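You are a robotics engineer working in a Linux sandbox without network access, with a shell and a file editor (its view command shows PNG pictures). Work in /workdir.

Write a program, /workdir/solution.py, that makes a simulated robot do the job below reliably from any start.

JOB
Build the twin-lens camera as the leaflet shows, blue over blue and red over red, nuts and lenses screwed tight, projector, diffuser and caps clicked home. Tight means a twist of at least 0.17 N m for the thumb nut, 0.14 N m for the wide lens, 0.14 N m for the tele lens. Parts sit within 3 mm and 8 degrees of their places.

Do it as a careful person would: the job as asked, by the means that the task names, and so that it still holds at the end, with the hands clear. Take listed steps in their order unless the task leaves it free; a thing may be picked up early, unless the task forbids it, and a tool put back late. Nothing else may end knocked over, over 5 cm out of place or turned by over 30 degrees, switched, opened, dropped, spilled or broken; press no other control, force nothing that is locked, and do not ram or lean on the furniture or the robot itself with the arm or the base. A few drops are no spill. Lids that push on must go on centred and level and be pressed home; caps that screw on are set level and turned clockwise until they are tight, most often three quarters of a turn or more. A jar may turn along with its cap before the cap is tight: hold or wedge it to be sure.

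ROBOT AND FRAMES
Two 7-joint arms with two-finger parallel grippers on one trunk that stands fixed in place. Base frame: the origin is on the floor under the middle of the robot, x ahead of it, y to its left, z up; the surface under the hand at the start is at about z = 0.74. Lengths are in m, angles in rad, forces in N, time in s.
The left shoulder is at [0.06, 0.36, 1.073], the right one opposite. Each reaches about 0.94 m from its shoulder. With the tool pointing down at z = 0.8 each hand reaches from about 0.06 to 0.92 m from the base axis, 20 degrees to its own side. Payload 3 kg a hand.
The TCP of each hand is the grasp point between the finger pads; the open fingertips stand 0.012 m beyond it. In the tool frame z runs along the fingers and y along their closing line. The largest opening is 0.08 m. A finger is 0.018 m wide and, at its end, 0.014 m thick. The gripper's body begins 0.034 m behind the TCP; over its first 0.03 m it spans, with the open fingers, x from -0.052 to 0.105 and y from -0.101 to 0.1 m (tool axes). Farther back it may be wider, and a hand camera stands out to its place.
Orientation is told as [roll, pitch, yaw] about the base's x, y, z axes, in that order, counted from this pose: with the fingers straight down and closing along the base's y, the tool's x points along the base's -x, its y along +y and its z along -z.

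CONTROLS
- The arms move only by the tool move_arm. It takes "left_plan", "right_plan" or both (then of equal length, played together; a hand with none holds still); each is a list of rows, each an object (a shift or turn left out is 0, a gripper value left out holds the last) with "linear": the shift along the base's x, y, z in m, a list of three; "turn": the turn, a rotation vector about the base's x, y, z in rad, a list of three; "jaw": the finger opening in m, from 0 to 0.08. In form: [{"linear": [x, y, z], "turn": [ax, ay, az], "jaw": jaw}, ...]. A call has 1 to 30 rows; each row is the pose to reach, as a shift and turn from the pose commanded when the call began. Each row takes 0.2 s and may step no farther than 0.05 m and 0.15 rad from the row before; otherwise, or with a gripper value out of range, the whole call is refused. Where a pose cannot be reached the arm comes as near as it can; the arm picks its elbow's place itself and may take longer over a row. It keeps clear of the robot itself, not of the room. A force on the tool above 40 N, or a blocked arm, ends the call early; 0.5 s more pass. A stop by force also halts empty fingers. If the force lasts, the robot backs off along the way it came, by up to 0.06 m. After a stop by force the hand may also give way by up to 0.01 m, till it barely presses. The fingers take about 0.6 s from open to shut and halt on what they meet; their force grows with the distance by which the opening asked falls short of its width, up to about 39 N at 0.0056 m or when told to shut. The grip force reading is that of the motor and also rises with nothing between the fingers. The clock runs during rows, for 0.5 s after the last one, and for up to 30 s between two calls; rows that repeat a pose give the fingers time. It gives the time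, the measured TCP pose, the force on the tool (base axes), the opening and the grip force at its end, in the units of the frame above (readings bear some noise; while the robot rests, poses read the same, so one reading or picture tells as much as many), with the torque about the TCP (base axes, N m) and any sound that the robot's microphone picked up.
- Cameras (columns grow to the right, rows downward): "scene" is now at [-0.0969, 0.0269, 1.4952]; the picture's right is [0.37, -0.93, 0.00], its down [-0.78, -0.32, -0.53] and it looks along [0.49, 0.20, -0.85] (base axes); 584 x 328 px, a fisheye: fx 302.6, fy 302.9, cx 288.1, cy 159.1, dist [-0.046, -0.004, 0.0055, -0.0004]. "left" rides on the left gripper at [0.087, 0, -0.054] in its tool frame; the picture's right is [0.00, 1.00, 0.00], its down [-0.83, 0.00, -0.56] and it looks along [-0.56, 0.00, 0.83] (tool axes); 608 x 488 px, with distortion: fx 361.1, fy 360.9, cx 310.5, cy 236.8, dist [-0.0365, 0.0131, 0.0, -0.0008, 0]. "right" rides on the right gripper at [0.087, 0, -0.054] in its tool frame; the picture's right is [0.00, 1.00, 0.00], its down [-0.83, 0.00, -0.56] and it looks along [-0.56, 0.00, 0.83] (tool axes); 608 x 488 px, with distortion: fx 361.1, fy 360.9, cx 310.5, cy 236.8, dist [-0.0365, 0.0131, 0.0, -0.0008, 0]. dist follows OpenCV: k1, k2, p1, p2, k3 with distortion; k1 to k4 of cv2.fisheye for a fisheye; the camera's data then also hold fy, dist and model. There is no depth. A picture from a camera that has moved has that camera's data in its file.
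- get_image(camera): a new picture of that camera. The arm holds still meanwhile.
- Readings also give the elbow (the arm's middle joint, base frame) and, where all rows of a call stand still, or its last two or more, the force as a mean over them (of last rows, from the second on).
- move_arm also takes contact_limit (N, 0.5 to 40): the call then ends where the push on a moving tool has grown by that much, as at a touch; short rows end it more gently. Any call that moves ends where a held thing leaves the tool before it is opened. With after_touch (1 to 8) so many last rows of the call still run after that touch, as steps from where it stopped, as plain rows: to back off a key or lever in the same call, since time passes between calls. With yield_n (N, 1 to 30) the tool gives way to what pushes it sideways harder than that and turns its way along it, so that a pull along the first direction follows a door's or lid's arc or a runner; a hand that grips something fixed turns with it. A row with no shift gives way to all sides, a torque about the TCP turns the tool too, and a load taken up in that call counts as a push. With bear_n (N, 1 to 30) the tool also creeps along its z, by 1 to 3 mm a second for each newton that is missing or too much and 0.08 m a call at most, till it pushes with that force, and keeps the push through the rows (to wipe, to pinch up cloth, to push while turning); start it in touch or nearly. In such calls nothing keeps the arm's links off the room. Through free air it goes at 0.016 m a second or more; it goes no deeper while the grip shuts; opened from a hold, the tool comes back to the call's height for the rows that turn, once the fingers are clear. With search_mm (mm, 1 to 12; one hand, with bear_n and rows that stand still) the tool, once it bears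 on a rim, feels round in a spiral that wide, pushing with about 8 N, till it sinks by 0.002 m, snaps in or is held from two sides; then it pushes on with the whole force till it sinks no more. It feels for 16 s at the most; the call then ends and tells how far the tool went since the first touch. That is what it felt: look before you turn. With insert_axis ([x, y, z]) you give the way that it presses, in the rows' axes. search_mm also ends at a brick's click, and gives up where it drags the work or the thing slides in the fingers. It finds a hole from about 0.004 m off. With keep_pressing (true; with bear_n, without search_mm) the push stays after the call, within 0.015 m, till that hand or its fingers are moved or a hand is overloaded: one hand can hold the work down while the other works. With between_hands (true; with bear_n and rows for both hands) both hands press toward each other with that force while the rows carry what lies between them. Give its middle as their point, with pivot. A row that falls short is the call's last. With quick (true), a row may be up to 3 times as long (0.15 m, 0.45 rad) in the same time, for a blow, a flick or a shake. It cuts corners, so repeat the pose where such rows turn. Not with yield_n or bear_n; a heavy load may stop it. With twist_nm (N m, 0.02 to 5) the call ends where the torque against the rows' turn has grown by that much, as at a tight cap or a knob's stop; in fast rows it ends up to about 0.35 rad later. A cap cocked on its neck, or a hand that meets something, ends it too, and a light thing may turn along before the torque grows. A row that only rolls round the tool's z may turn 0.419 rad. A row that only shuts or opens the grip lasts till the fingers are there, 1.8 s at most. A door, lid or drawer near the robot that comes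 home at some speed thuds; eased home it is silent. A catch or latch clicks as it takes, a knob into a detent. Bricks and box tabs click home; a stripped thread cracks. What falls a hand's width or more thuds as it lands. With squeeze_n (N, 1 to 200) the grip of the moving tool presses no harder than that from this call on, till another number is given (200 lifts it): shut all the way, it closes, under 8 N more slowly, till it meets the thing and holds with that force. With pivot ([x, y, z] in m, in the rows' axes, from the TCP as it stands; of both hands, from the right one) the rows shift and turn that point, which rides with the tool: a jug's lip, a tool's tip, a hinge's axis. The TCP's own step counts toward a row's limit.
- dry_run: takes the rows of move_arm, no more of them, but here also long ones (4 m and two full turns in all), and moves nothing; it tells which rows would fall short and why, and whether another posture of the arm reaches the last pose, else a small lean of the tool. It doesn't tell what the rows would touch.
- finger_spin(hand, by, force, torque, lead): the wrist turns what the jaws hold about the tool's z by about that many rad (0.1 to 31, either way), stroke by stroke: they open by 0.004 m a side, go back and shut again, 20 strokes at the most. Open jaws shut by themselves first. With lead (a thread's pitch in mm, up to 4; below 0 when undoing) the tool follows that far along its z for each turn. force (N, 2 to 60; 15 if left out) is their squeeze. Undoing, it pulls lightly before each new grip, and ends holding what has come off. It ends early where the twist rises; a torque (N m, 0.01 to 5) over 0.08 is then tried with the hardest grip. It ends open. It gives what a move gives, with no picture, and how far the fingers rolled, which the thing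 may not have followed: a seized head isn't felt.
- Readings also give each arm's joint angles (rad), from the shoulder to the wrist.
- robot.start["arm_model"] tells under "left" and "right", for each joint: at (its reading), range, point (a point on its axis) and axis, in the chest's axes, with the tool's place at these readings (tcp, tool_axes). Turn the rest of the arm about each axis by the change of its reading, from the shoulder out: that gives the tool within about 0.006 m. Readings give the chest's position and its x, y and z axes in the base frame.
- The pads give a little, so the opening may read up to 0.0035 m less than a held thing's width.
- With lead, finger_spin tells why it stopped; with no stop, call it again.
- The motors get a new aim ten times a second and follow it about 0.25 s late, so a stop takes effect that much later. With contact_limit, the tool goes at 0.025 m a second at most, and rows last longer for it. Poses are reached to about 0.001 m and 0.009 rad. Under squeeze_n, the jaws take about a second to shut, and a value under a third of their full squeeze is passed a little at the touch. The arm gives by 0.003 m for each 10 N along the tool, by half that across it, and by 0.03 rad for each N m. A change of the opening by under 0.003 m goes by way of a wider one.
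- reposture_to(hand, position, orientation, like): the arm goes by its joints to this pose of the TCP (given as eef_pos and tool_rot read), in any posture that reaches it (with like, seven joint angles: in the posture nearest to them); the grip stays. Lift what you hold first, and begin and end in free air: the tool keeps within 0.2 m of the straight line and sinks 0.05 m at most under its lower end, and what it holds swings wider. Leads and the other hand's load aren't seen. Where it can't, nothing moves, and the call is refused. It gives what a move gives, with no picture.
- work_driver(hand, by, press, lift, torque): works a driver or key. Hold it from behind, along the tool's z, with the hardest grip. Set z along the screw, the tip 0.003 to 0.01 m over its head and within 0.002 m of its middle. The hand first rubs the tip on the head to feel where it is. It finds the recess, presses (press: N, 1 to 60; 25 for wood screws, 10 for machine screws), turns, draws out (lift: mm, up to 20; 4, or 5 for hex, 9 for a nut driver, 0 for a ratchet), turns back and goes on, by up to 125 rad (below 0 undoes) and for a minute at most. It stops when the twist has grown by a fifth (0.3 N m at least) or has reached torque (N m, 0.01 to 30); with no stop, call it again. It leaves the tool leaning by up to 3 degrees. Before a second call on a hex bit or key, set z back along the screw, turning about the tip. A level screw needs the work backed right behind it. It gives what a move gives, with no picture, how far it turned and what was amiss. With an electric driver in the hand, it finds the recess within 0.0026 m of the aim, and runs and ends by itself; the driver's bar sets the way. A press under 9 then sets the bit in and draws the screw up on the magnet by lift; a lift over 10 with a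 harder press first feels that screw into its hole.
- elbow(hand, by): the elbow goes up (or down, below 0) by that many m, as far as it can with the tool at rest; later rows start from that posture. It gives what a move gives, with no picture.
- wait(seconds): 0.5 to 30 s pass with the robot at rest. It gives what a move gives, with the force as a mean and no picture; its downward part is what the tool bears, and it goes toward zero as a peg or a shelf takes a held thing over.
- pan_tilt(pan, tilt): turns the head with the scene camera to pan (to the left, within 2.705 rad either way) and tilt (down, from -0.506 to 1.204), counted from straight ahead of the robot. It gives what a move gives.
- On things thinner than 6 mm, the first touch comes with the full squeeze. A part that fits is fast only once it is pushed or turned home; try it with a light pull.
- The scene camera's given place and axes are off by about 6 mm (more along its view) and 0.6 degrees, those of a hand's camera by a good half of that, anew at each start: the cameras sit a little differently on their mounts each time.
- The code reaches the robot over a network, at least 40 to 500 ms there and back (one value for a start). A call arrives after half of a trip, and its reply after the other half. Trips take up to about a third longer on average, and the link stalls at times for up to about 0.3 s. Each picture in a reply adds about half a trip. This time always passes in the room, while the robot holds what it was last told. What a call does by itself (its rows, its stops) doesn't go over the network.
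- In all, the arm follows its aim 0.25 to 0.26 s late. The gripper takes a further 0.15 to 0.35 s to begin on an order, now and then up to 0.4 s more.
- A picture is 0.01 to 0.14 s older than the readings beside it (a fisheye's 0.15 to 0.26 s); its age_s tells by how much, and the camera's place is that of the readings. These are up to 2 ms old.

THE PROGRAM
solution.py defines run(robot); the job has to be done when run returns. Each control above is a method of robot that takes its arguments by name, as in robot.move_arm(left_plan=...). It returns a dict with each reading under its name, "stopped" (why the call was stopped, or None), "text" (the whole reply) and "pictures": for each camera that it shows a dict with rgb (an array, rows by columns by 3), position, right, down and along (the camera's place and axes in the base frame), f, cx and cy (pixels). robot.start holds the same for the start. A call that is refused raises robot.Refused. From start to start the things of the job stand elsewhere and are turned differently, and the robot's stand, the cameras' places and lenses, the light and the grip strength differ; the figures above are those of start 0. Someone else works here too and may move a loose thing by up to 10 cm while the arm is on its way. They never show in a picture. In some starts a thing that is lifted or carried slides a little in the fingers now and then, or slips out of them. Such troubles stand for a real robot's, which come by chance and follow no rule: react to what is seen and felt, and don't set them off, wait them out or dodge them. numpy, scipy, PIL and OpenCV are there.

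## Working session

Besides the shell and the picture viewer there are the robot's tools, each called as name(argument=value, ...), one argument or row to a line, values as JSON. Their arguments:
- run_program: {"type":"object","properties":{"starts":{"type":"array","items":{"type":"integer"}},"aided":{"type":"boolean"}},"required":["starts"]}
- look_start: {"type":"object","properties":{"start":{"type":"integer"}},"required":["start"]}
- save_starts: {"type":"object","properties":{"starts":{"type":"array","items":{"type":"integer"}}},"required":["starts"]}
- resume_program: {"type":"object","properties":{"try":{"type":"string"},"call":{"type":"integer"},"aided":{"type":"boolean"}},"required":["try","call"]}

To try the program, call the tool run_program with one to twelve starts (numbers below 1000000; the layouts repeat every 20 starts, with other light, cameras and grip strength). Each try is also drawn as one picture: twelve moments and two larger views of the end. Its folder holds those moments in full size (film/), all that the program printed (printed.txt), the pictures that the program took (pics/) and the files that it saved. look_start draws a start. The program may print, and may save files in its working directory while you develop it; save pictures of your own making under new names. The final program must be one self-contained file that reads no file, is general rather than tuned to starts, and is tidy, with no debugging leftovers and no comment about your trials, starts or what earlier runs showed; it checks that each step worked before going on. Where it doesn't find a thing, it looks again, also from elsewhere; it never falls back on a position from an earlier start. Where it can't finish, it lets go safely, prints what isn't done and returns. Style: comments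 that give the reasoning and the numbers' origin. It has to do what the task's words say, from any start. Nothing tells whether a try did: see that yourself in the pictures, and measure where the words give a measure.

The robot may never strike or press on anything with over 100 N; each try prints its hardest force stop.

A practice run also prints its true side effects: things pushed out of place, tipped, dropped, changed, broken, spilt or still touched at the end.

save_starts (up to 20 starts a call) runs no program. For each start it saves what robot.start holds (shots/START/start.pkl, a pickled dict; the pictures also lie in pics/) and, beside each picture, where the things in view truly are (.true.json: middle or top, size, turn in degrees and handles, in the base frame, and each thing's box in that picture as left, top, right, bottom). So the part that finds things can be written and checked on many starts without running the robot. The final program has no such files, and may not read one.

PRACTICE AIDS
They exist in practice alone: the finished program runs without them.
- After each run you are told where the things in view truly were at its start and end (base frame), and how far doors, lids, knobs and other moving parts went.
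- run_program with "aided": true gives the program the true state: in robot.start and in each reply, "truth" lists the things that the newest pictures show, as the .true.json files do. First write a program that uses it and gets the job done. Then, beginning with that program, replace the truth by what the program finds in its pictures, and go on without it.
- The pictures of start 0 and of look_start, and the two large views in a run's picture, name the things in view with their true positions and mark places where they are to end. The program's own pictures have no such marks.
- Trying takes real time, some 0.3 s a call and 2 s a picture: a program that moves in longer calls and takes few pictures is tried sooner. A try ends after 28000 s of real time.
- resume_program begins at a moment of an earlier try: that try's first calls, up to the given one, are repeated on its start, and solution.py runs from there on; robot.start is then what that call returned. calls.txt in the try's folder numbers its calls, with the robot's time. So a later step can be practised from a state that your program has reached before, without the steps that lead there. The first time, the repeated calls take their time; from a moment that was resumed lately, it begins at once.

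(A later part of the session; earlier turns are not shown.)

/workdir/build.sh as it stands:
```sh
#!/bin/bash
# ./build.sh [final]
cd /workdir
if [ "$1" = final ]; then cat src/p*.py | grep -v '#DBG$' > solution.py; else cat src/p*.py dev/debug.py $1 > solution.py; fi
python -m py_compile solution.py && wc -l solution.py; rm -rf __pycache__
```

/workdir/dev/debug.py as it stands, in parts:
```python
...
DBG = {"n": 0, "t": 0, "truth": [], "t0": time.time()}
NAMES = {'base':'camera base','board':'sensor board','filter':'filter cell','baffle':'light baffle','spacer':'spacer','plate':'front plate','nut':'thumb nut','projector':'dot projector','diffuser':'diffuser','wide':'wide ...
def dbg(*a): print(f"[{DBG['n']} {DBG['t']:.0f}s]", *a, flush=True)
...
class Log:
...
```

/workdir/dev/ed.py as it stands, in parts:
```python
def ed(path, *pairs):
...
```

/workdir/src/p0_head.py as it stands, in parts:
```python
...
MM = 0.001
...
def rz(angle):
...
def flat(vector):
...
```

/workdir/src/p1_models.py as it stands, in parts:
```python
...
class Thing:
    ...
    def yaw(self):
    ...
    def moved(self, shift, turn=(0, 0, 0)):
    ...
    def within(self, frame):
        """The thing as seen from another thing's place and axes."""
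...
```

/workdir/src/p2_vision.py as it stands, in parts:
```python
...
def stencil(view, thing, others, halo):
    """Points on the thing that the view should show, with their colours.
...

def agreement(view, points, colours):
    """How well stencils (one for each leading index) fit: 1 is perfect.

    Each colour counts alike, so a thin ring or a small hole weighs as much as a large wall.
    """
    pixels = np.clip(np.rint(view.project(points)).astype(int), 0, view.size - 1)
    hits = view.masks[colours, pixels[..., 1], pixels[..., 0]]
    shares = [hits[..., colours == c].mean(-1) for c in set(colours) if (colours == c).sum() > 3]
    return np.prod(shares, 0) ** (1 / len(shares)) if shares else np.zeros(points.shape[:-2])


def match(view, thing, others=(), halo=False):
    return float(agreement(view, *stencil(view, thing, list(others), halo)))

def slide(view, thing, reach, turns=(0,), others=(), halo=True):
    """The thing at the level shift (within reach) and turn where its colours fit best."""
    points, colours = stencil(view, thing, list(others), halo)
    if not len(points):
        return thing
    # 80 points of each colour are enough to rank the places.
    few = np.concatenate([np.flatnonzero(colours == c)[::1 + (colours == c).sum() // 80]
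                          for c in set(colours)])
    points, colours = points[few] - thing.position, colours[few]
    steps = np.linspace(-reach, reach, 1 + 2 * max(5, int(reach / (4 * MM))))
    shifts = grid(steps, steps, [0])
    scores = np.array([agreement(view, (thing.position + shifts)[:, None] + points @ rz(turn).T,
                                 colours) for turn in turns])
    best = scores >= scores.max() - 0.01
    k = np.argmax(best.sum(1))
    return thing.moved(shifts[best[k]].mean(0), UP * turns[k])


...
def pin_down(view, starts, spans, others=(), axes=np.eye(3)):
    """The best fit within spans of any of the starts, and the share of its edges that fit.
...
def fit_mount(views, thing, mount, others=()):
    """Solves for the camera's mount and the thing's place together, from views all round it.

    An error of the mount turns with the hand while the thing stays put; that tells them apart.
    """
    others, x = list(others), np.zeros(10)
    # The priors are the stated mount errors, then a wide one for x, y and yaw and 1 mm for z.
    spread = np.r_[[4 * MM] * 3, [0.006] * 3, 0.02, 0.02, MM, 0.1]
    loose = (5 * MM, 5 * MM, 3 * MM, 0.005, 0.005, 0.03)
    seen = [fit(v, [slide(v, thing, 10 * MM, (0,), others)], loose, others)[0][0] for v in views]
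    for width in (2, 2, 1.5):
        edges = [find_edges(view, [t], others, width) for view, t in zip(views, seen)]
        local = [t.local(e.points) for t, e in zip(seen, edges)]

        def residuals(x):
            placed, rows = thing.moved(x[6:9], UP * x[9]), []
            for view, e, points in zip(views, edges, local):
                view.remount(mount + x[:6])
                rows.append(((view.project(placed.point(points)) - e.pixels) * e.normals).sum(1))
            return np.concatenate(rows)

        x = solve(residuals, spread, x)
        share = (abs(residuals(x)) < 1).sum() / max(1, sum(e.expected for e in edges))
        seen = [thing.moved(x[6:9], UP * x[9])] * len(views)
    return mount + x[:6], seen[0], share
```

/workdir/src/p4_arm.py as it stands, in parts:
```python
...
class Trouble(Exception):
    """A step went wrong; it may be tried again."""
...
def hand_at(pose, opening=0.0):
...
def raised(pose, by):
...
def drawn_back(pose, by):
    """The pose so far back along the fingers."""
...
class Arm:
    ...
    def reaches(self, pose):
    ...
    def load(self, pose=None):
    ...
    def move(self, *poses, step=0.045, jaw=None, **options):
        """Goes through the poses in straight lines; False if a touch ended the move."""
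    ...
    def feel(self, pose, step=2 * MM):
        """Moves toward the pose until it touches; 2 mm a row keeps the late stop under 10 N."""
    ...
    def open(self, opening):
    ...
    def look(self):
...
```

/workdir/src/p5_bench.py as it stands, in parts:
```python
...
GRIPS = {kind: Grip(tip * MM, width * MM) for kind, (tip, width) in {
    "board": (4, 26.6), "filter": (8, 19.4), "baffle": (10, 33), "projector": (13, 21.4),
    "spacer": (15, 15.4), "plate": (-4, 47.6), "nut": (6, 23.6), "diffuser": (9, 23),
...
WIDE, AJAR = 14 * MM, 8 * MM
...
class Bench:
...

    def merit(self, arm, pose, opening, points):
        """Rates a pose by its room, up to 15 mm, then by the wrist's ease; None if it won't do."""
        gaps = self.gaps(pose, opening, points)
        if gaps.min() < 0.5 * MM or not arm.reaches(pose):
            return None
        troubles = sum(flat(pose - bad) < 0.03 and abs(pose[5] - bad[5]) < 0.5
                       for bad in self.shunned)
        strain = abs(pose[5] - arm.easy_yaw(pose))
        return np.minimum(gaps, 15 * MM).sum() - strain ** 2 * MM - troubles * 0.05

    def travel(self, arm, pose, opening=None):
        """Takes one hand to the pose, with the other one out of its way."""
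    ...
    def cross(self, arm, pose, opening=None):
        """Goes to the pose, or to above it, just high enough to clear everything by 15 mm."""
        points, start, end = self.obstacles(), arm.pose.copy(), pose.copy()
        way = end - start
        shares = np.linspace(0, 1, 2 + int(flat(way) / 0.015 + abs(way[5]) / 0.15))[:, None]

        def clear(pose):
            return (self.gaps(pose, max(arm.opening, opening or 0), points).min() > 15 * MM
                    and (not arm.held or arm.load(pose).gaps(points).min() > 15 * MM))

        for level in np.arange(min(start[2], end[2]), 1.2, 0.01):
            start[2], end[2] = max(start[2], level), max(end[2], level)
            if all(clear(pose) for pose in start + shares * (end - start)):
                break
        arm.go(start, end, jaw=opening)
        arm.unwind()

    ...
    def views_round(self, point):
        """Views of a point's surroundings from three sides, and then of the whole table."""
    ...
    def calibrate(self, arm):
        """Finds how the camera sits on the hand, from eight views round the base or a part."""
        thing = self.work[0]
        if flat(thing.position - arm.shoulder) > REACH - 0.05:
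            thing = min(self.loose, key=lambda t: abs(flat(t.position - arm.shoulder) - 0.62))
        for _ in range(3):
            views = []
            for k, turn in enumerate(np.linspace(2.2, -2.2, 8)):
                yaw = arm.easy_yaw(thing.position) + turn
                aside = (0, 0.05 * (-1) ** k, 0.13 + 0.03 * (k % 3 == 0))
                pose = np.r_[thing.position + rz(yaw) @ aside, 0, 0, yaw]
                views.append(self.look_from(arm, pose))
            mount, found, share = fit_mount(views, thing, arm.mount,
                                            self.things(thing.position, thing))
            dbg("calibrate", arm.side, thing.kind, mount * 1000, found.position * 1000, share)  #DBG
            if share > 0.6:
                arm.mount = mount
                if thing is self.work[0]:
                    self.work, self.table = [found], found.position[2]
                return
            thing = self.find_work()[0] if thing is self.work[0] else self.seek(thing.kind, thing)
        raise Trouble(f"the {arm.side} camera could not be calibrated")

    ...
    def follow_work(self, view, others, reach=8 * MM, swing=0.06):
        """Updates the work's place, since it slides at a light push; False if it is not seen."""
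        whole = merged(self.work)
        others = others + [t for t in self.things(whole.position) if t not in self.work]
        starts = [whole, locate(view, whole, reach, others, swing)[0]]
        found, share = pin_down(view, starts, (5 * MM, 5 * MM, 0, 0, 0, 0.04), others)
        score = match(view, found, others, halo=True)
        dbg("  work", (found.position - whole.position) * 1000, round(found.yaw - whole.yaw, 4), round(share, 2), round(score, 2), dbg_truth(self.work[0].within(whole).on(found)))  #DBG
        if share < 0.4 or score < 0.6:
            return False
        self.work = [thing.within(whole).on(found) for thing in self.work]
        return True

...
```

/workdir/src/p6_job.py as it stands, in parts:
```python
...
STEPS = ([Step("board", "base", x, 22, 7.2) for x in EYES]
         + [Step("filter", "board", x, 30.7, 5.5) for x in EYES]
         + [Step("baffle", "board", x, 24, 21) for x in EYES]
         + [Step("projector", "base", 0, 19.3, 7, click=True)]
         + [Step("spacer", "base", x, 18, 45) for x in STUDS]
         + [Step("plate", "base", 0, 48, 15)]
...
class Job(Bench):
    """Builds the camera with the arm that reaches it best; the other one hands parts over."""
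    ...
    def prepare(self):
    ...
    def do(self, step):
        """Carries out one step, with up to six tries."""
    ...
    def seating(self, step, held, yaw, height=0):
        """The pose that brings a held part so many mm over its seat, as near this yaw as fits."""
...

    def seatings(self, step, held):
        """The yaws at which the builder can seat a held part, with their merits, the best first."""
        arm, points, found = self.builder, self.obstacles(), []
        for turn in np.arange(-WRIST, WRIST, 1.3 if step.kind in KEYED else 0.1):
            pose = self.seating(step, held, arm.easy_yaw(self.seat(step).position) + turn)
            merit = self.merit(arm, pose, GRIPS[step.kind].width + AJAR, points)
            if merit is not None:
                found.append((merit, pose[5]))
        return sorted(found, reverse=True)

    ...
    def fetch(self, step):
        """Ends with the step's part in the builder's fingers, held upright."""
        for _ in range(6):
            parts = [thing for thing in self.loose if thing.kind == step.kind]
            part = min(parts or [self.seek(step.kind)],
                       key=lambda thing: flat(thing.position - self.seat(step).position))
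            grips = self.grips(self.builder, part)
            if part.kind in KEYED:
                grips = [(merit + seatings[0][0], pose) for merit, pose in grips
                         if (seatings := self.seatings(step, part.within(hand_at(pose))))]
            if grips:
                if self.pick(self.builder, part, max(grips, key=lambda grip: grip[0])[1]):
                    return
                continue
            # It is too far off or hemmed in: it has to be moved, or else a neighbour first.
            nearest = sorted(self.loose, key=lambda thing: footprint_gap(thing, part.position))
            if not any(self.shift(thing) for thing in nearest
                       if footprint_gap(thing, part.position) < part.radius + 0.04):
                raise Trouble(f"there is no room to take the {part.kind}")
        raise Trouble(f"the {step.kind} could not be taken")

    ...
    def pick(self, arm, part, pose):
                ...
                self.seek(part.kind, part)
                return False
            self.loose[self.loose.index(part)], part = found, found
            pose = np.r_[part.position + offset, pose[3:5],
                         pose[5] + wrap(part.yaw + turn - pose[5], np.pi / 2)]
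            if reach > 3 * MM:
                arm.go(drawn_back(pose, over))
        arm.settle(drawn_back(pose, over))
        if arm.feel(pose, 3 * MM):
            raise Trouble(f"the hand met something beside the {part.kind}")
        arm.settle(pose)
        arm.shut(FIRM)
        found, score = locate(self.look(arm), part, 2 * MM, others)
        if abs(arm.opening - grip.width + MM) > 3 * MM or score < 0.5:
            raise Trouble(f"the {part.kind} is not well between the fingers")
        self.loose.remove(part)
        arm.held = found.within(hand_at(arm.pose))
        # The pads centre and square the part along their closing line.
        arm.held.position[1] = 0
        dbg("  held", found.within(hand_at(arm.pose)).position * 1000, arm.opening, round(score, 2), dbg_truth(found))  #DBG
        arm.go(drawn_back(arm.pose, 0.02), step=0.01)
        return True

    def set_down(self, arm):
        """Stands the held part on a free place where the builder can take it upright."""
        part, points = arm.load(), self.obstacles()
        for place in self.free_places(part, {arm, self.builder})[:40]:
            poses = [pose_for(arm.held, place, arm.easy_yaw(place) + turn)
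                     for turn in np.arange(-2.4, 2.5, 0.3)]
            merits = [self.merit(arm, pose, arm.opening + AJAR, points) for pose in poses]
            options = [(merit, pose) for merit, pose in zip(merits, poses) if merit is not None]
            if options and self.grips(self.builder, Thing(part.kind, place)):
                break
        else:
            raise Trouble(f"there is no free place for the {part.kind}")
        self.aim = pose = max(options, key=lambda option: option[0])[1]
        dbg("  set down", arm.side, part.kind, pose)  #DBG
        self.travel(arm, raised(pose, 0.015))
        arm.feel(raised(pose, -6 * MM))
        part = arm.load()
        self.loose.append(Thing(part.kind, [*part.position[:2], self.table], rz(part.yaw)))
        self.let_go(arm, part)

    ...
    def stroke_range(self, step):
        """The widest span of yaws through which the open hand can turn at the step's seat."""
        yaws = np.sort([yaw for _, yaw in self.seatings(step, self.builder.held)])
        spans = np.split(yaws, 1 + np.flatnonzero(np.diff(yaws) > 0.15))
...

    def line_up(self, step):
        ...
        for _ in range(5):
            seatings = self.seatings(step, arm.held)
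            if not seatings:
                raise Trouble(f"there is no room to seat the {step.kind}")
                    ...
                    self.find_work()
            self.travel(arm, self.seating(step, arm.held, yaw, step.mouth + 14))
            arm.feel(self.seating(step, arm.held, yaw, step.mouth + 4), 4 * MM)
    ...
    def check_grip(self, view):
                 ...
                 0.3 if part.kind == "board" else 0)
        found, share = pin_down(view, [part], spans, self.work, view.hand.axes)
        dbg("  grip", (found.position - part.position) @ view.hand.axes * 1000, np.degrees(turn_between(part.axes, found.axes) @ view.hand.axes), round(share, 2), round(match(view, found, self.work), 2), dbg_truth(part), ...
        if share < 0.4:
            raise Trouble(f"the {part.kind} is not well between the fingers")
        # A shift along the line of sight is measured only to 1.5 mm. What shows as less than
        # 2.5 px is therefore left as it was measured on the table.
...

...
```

```bash
cd /workdir/dev; cat > /tmp/e1.py <<'EOF'
from ed import *
ed('p2_vision.py',
'''def agreement(view, points, colours):
    """How well stencils (one for each leading index) fit: 1 is perfect.

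    Each colour counts alike, so a thin ring or a small hole weighs as much as a large wall.
    """''','''def agreement(view, points, colours, floor=0):
    """How well stencils (one for each leading index) fit: 1 is perfect.

    Each colour counts alike, so a thin ring or a small hole weighs as much as a large wall. With
    a floor, a colour that is missing altogether still counts as much as that.
    """''',
'''    return np.prod(shares, 0) ** (1 / len(shares)) if shares else np.zeros(points.shape[:-2])


def match(view, thing, others=(), halo=False):
    return float(agreement(view, *stencil(view, thing, list(others), halo)))''',
'''    if not shares:
        return np.zeros(points.shape[:-2])
    return np.maximum(shares, floor).prod(0) ** (1 / len(shares))


def match(view, thing, others=(), halo=False, floor=0):
    return float(agreement(view, *stencil(view, thing, list(others), halo), floor))''',
'''    scores = np.array([agreement(view, (thing.position + shifts)[:, None] + points @ rz(turn).T,
                                 colours) for turn in turns])''',
'''    scores = np.array([agreement(view, (thing.position + shifts)[:, None] + points @ rz(turn).T,
                                 colours, 0.02) for turn in turns])''',
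'''    # The priors are the stated mount errors, then a wide one for x, y and yaw and 1 mm for z.
    spread = np.r_[[4 * MM] * 3, [0.006] * 3, 0.02, 0.02, MM, 0.1]''',
'''    # The priors are the stated mount errors, then wide ones for the thing's x, y and yaw.
    spread = np.r_[[4 * MM] * 3, [0.006] * 3, 0.02, 0.02, 0, 0.1]''')
ed('p5_bench.py',
'''        score = match(view, found, others, halo=True)
        dbg("  work"''','''        # Slivers of the parts inside may be too thin to show their colour.
        score = match(view, found, others, halo=True, floor=0.3)
        dbg("  work"''',
'"board": (4, 26.6)','"board": (5.5, 26.6)',
'''    def merit(self, arm, pose, opening, points):
        """Rates a pose by its room, up to 15 mm, then by the wrist's ease; None if it won't do."""
        gaps = self.gaps(pose, opening, points)
        if gaps.min() < 0.5 * MM or not arm.reaches(pose):
            return None''','''    def merit(self, arm, pose, opening, points, room=0.5 * MM):
        """Rates a pose by its room, up to 15 mm, then by the wrist's ease; None if it won't do."""
        gaps = self.gaps(pose, opening, points)
        if gaps.min() < room or not arm.reaches(pose):
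            return None''',
'''        return np.minimum(gaps, 15 * MM).sum() - strain ** 2 * MM - troubles * 0.05''',
'''        # The logarithm makes the first millimetres of room count most.
        ease = 8 * MM * np.log(np.minimum(gaps / MM, 15) + 2).sum()
        return ease - strain ** 2 * MM - troubles * 0.05''',
'''                    self.work, self.table = [found], found.position[2]''','''                    self.work = [found]''',
'''arm.load(pose).gaps(points).min() > 15 * MM))''','''arm.load(pose).gaps(points).min() > 20 * MM))''',
'''        """Goes to the pose, or to above it, just high enough to clear everything by 15 mm."""''',
'''        """Goes to the pose, or to above it, just high enough to clear everything by 15 mm, and
        by 20 mm with a held part, which may slide down between the pads."""''')
ed('p6_job.py',
'''    def seatings(self, step, held):''','''    def seatings(self, step, held, room):''',
'''GRIPS[step.kind].width + AJAR, points)
            if merit is not None:
                found.append((merit, pose[5]))''','''GRIPS[step.kind].width + AJAR, points, room)
            if merit is not None:
                found.append((merit, pose[5]))''',
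'''                grips = [(merit + seatings[0][0], pose) for merit, pose in grips
                         if (seatings := self.seatings(step, part.within(hand_at(pose))))]''',
'''                grips = [(merit + seatings[0][0], pose) for merit, pose in grips
                         if (seatings := self.seatings(step, part.within(hand_at(pose)), MM))]''',
'''self.seatings(step, self.builder.held)])''','''self.seatings(step, self.builder.held, 0.5 * MM)])''',
'''            seatings = self.seatings(step, arm.held)
''','''            # The grip was chosen with room to spare, and the fingers' model is 1 mm oversize.
            seatings = self.seatings(step, arm.held, -MM)
''',
'''self.seating(step, arm.held, yaw, step.mouth + 14))''','''self.seating(step, arm.held, yaw, step.mouth + 24))''',
'''        if arm.feel(pose, 3 * MM):
            raise Trouble(f"the hand met something beside the {part.kind}")
''','''        if arm.feel(pose, 3 * MM):
            # Within 2.5 mm of the aim it is the table or the part's own foot.
            short = np.linalg.norm(arm.pose[:3] - pose[:3])
            if short > 2.5 * MM:
                raise Trouble(f"the hand met something beside the {part.kind}")
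            pose = drawn_back(pose, short + 1.5 * MM)
''',
'''        self.travel(arm, raised(pose, 0.015))
        arm.feel(raised(pose, -6 * MM))''','''        self.travel(arm, raised(pose, 0.025))
        arm.feel(raised(pose, -6 * MM))''',
'''        found, share = pin_down(view, [part], spans, self.work, view.hand.axes)
''','''        found, share = pin_down(view, [part], spans, self.work, view.hand.axes)
        if share < 0.6:
            slid = [part.moved(view.hand.axes[:, 2] * by * MM) for by in (7, 14, 21)]
            found, share = pin_down(view, [found] + slid, spans, self.work, view.hand.axes)
''')
EOF
PYTHONPATH=/workdir/dev python /tmp/e1.py && cd /workdir && ./build.sh && cat dev/t_plan.py && cat dev/truth.py | head -40; grep -h "  grip " runs/021_*/printed.txt | awk '{for(i=1;i<=NF;i++) if($i ~ /^T\[/){print $(i-2); break}}' | sort -n | awk '{a[NR]=$1} END{print a[1],a[2],a[5],a[10],a[int(NR/4)],a[int(NR/2)],NR}'
```

```text
1567 solution.py
from vis import *
from truth import alltruth
from t_det import kind,WANT
import pickle,time,types
st=pickle.load(open('/workdir/shots/0/start.pkl','rb'))
for lay in range(20):
    t0=time.time()
    T=alltruth(lay); C,bare,seen,lf=pickle.load(open('/tmp/det%d.pkl'%lay,'rb'))
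    S=[(1,Thing(k,p,rz(y))) for k,p,y in C if not(k=='baffle' and any(kind(t)=='tele' and flat(p-t['centre'])<.02 for t in T))]
    S+=[(.8,Thing(kind(t),[*t['centre'][:2],.74+.014*(kind(t)=='plate')],rz(np.radians(t['yaw'])))) for t in T if kind(t) in MODELS]
    j=Job(types.SimpleNamespace(start=st)); j.ground.bare,j.ground.seen=bare,seen
    miss=j.take_stock(S,WANT)
    j.builder,j.helper=j.arms; out=[]
    for step in STEPS:
        ps=[t for t in j.loose if t.kind==step.kind]
        if ps:
            part=min(ps,key=lambda t:flat(t.position-j.seat(step).position))
            g=j.grips(j.builder,part)
            if part.kind in KEYED: g=[(m,p) for m,p in g if j.seatings(step,part.within(hand_at(p)))]
            if not g:
                g=[(m,a,p) for a in j.arms for m,p in j.grips(a,part,(0,-.15,.15,-.3,.3))[:1]]
                if not g: out.append('NOGRIP '+step.kind)
                else:
                    m,a,p=max(g,key=lambda x:x[0]); fp=j.free_places(part,{a,j.builder})
                    gp=j.gaps(p,GRIPS[part.kind].width+WIDE,j.obstacles(part)).min()*1000
                    out.append('%s:%s%s%s%s'%(step.kind,a.side[0],'/%.2f'%p[4] if p[4] else '','(gap %.0f)'%gp if gp<6 else '','' if len(fp)>5 else ' FEW%d'%len(fp)))
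            else:
                gp=j.gaps(g[0][1],GRIPS[part.kind].width+WIDE,j.obstacles(part)).min()*1000
                if flat(g[0][1][:3]-part.position)>.001: out.append('offset %.0f'%(flat(g[0][1][:3]-part.position)*1000))
                if gp<6: out.append('%s(gap %.0f)'%(step.kind,gp))
            j.loose.remove(part)
        j.builder.held=Thing(step.kind,[0,0,GRIPS[step.kind].tip+TIP],TOOL_DOWN)
        if step.kind not in KEYED and not j.seatings(step,j.builder.held): out.append('NOSEAT '+step.kind)
        if step.thread:
            try:
                lo,hi=j.stroke_range(step)
                if hi-lo<4.5: out.append('%s stroke %.1f'%(step.kind,hi-lo))
            except Trouble as e: out.append('NOSTROKE '+step.kind)
        j.work.append(j.seat(step))
    print(lay,'miss',miss,'%.0fs'%(time.time()-t0),out,flush=True)
import sys; sys.path.insert(0,'/workdir/dev')
from util import *
import json
def alltruth(lay):
    d=glob.glob('/workdir/runs/00[67]_start%d'%(100+lay))[0]
    T=[]
    lists=[e.get('truth') or [] for n,name,k,e in readlog(d)]
    for f in glob.glob('/workdir/shots/%d/pics/*.true.json'%lay): lists.append(json.load(open(f))['things'])
    for L in lists[::-1]:
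        for t in L:
            if not any(u['name']==t['name'] and np.hypot(*(np.array(u['centre'])-t['centre'])[:2])<0.005 for u in T): T.append(t)
    return T
if __name__=='__main__':
    for lay in range(20):
        T=alltruth(lay)
        b=[t for t in T if t['name']=='camera base'][0]
        dl=[np.hypot(t['centre'][0]-.06,t['centre'][1]-.36) for t in T]
        dr=[np.hypot(t['centre'][0]-.06,t['centre'][1]+.36) for t in T]
        print(lay,len(T),b['centre'],b['yaw'],'left',np.round(sorted(dl)[-5:],2),'right base',round(dr[T.index(b)],2), set(t['name'] for t in T)-{'camera base','sensor board','filter cell','light baffle','spacer','front plate','thumb nut','dot projector','diffuser','wide lens','tele lens','lens cap'})
0.37 0.52 0.59 0.68 0.77 0.9 217
```

```bash
cd /workdir/dev; cat > inject.py <<'EOF'


# ---- development only: lets parts fall in mid-move, like a slip
INJ = {"p": 0.0, "max": 99, "n": 0, "last": None}
_getattr = Log.__getattr__
def _inj(s, name):
    g = _getattr(s, name)
    if name != "move_arm": return g
    def h(**k):
        side = "left" if "left_plan" in k else "right"; rows = k[side + "_plan"]; last = INJ["last"]
        if "rng" not in INJ: INJ["rng"] = np.random.default_rng(int(abs(s.start["left_eef_pos"][0] * 1e4 + s.start["right_eef_pos"][1] * 1e6)) + INJ.get("seed", 0))
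        rng = INJ["rng"]
        held = last and last[side + "_opening"] > 0.01 and last[side + "_grasp_force"] > 10
        if (held and len(k) == 1 and len(rows) >= 4 and "jaw" not in rows[0] and INJ["n"] < INJ["max"]
                and max(flat(r.get("linear", (0, 0, 0))) for r in rows) > 0.04 and INJ.get("ok", lambda: True)() and rng.random() < INJ["p"]):
            INJ["n"] += 1
            r = int(rng.integers(0, len(rows))); w = last[side + "_opening"] + 0.012
            rows = [dict(row) for row in rows[:r + 4]]
            while len(rows) < r + 4: rows.append(dict(rows[-1]))
            for row in rows[r:]: row["jaw"] = min(w, 0.08)
            g(**{side + "_plan": rows[:30]})
            out = g(**{side + "_plan": [{"jaw": 0}]})
            out["stopped"] = "injected slip"
            dbg("INJECTED at row", r, "of", len(k[side + "_plan"]))
        else:
            out = g(**k)
        INJ["last"] = out
        return out
    return h
Log.__getattr__ = _inj
EOF
cat > x_drop.py <<'EOF'
def _run(robot):
    job = Job(robot); job.prepare()
    rng = np.random.default_rng(int(robot.start["left_eef_pos"][0] * 1e4))
    k = int(rng.choice([0, 0, 2, 4, 7, 10, 12]))
    dbg("build", k)
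    for step in STEPS[:k]: job.do(step)
    for step in STEPS[k:]:
        if step.kind == "plate": continue
        try:
            job.fetch(step)
            arm = job.builder
            if step.host not in [t.kind for t in job.work]: step = step._replace(host="base", z=18 + step.z // 3)
            yaw = job.seatings(step, arm.held, -MM)[0][1]
            INJ["p"] = 1
            job.travel(arm, job.seating(step, arm.held, yaw, step.mouth + 24))
            arm.open(0.08)
        except (Trouble, IndexError) as t:
            dbg(step.kind, t)
        INJ["p"] = 0
        try:
            arm = job.builder
            lost = arm.load() if arm.held else None
            arm.open(0.08); arm.move(drawn_back(arm.pose, 0.06), step=0.02)
            if lost is None: continue
            v = job.look(arm)
            T = [t for t in DBG["truth"] if t["name"] == NAMES[step.kind] and not any(flat(l.position - t["centre"]) < 0.012 for l in job.loose + job.work if l.kind == step.kind)]
            at = np.array(min(T, key=lambda t: flat(lost.position - t["centre"]))["centre"]) if T else lost.position
            at = np.r_[at[:2] + rng.normal(0, 0.01, 2), job.table]
            ns = [v.n for v in islice(job.views_round(at), 3)]
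            dbg("DROP", step.kind, lost.position * 1000, [(np.array(t["centre"]) * 1000, t["tilt"]) for t in T])
            with open("drops.pkl", "ab") as o:
                pickle.dump(dict(kind=step.kind, lost=lost.position, at=at, ns=ns, mounts={a.side: a.mount for a in job.arms}, leaflet=job.leaflet,
                                 known={n: [(t.kind, t.position, t.axes) for t in getattr(job, n)] for n in ("work", "loose", "fixed")}), o)
        except Trouble as t:
            dbg("after", step.kind, t)
EOF
cd /workdir; cat dev/inject.py dev/x_drop.py > /tmp/x.py; ./build.sh /tmp/x.py
```

```text
1632 solution.py
```

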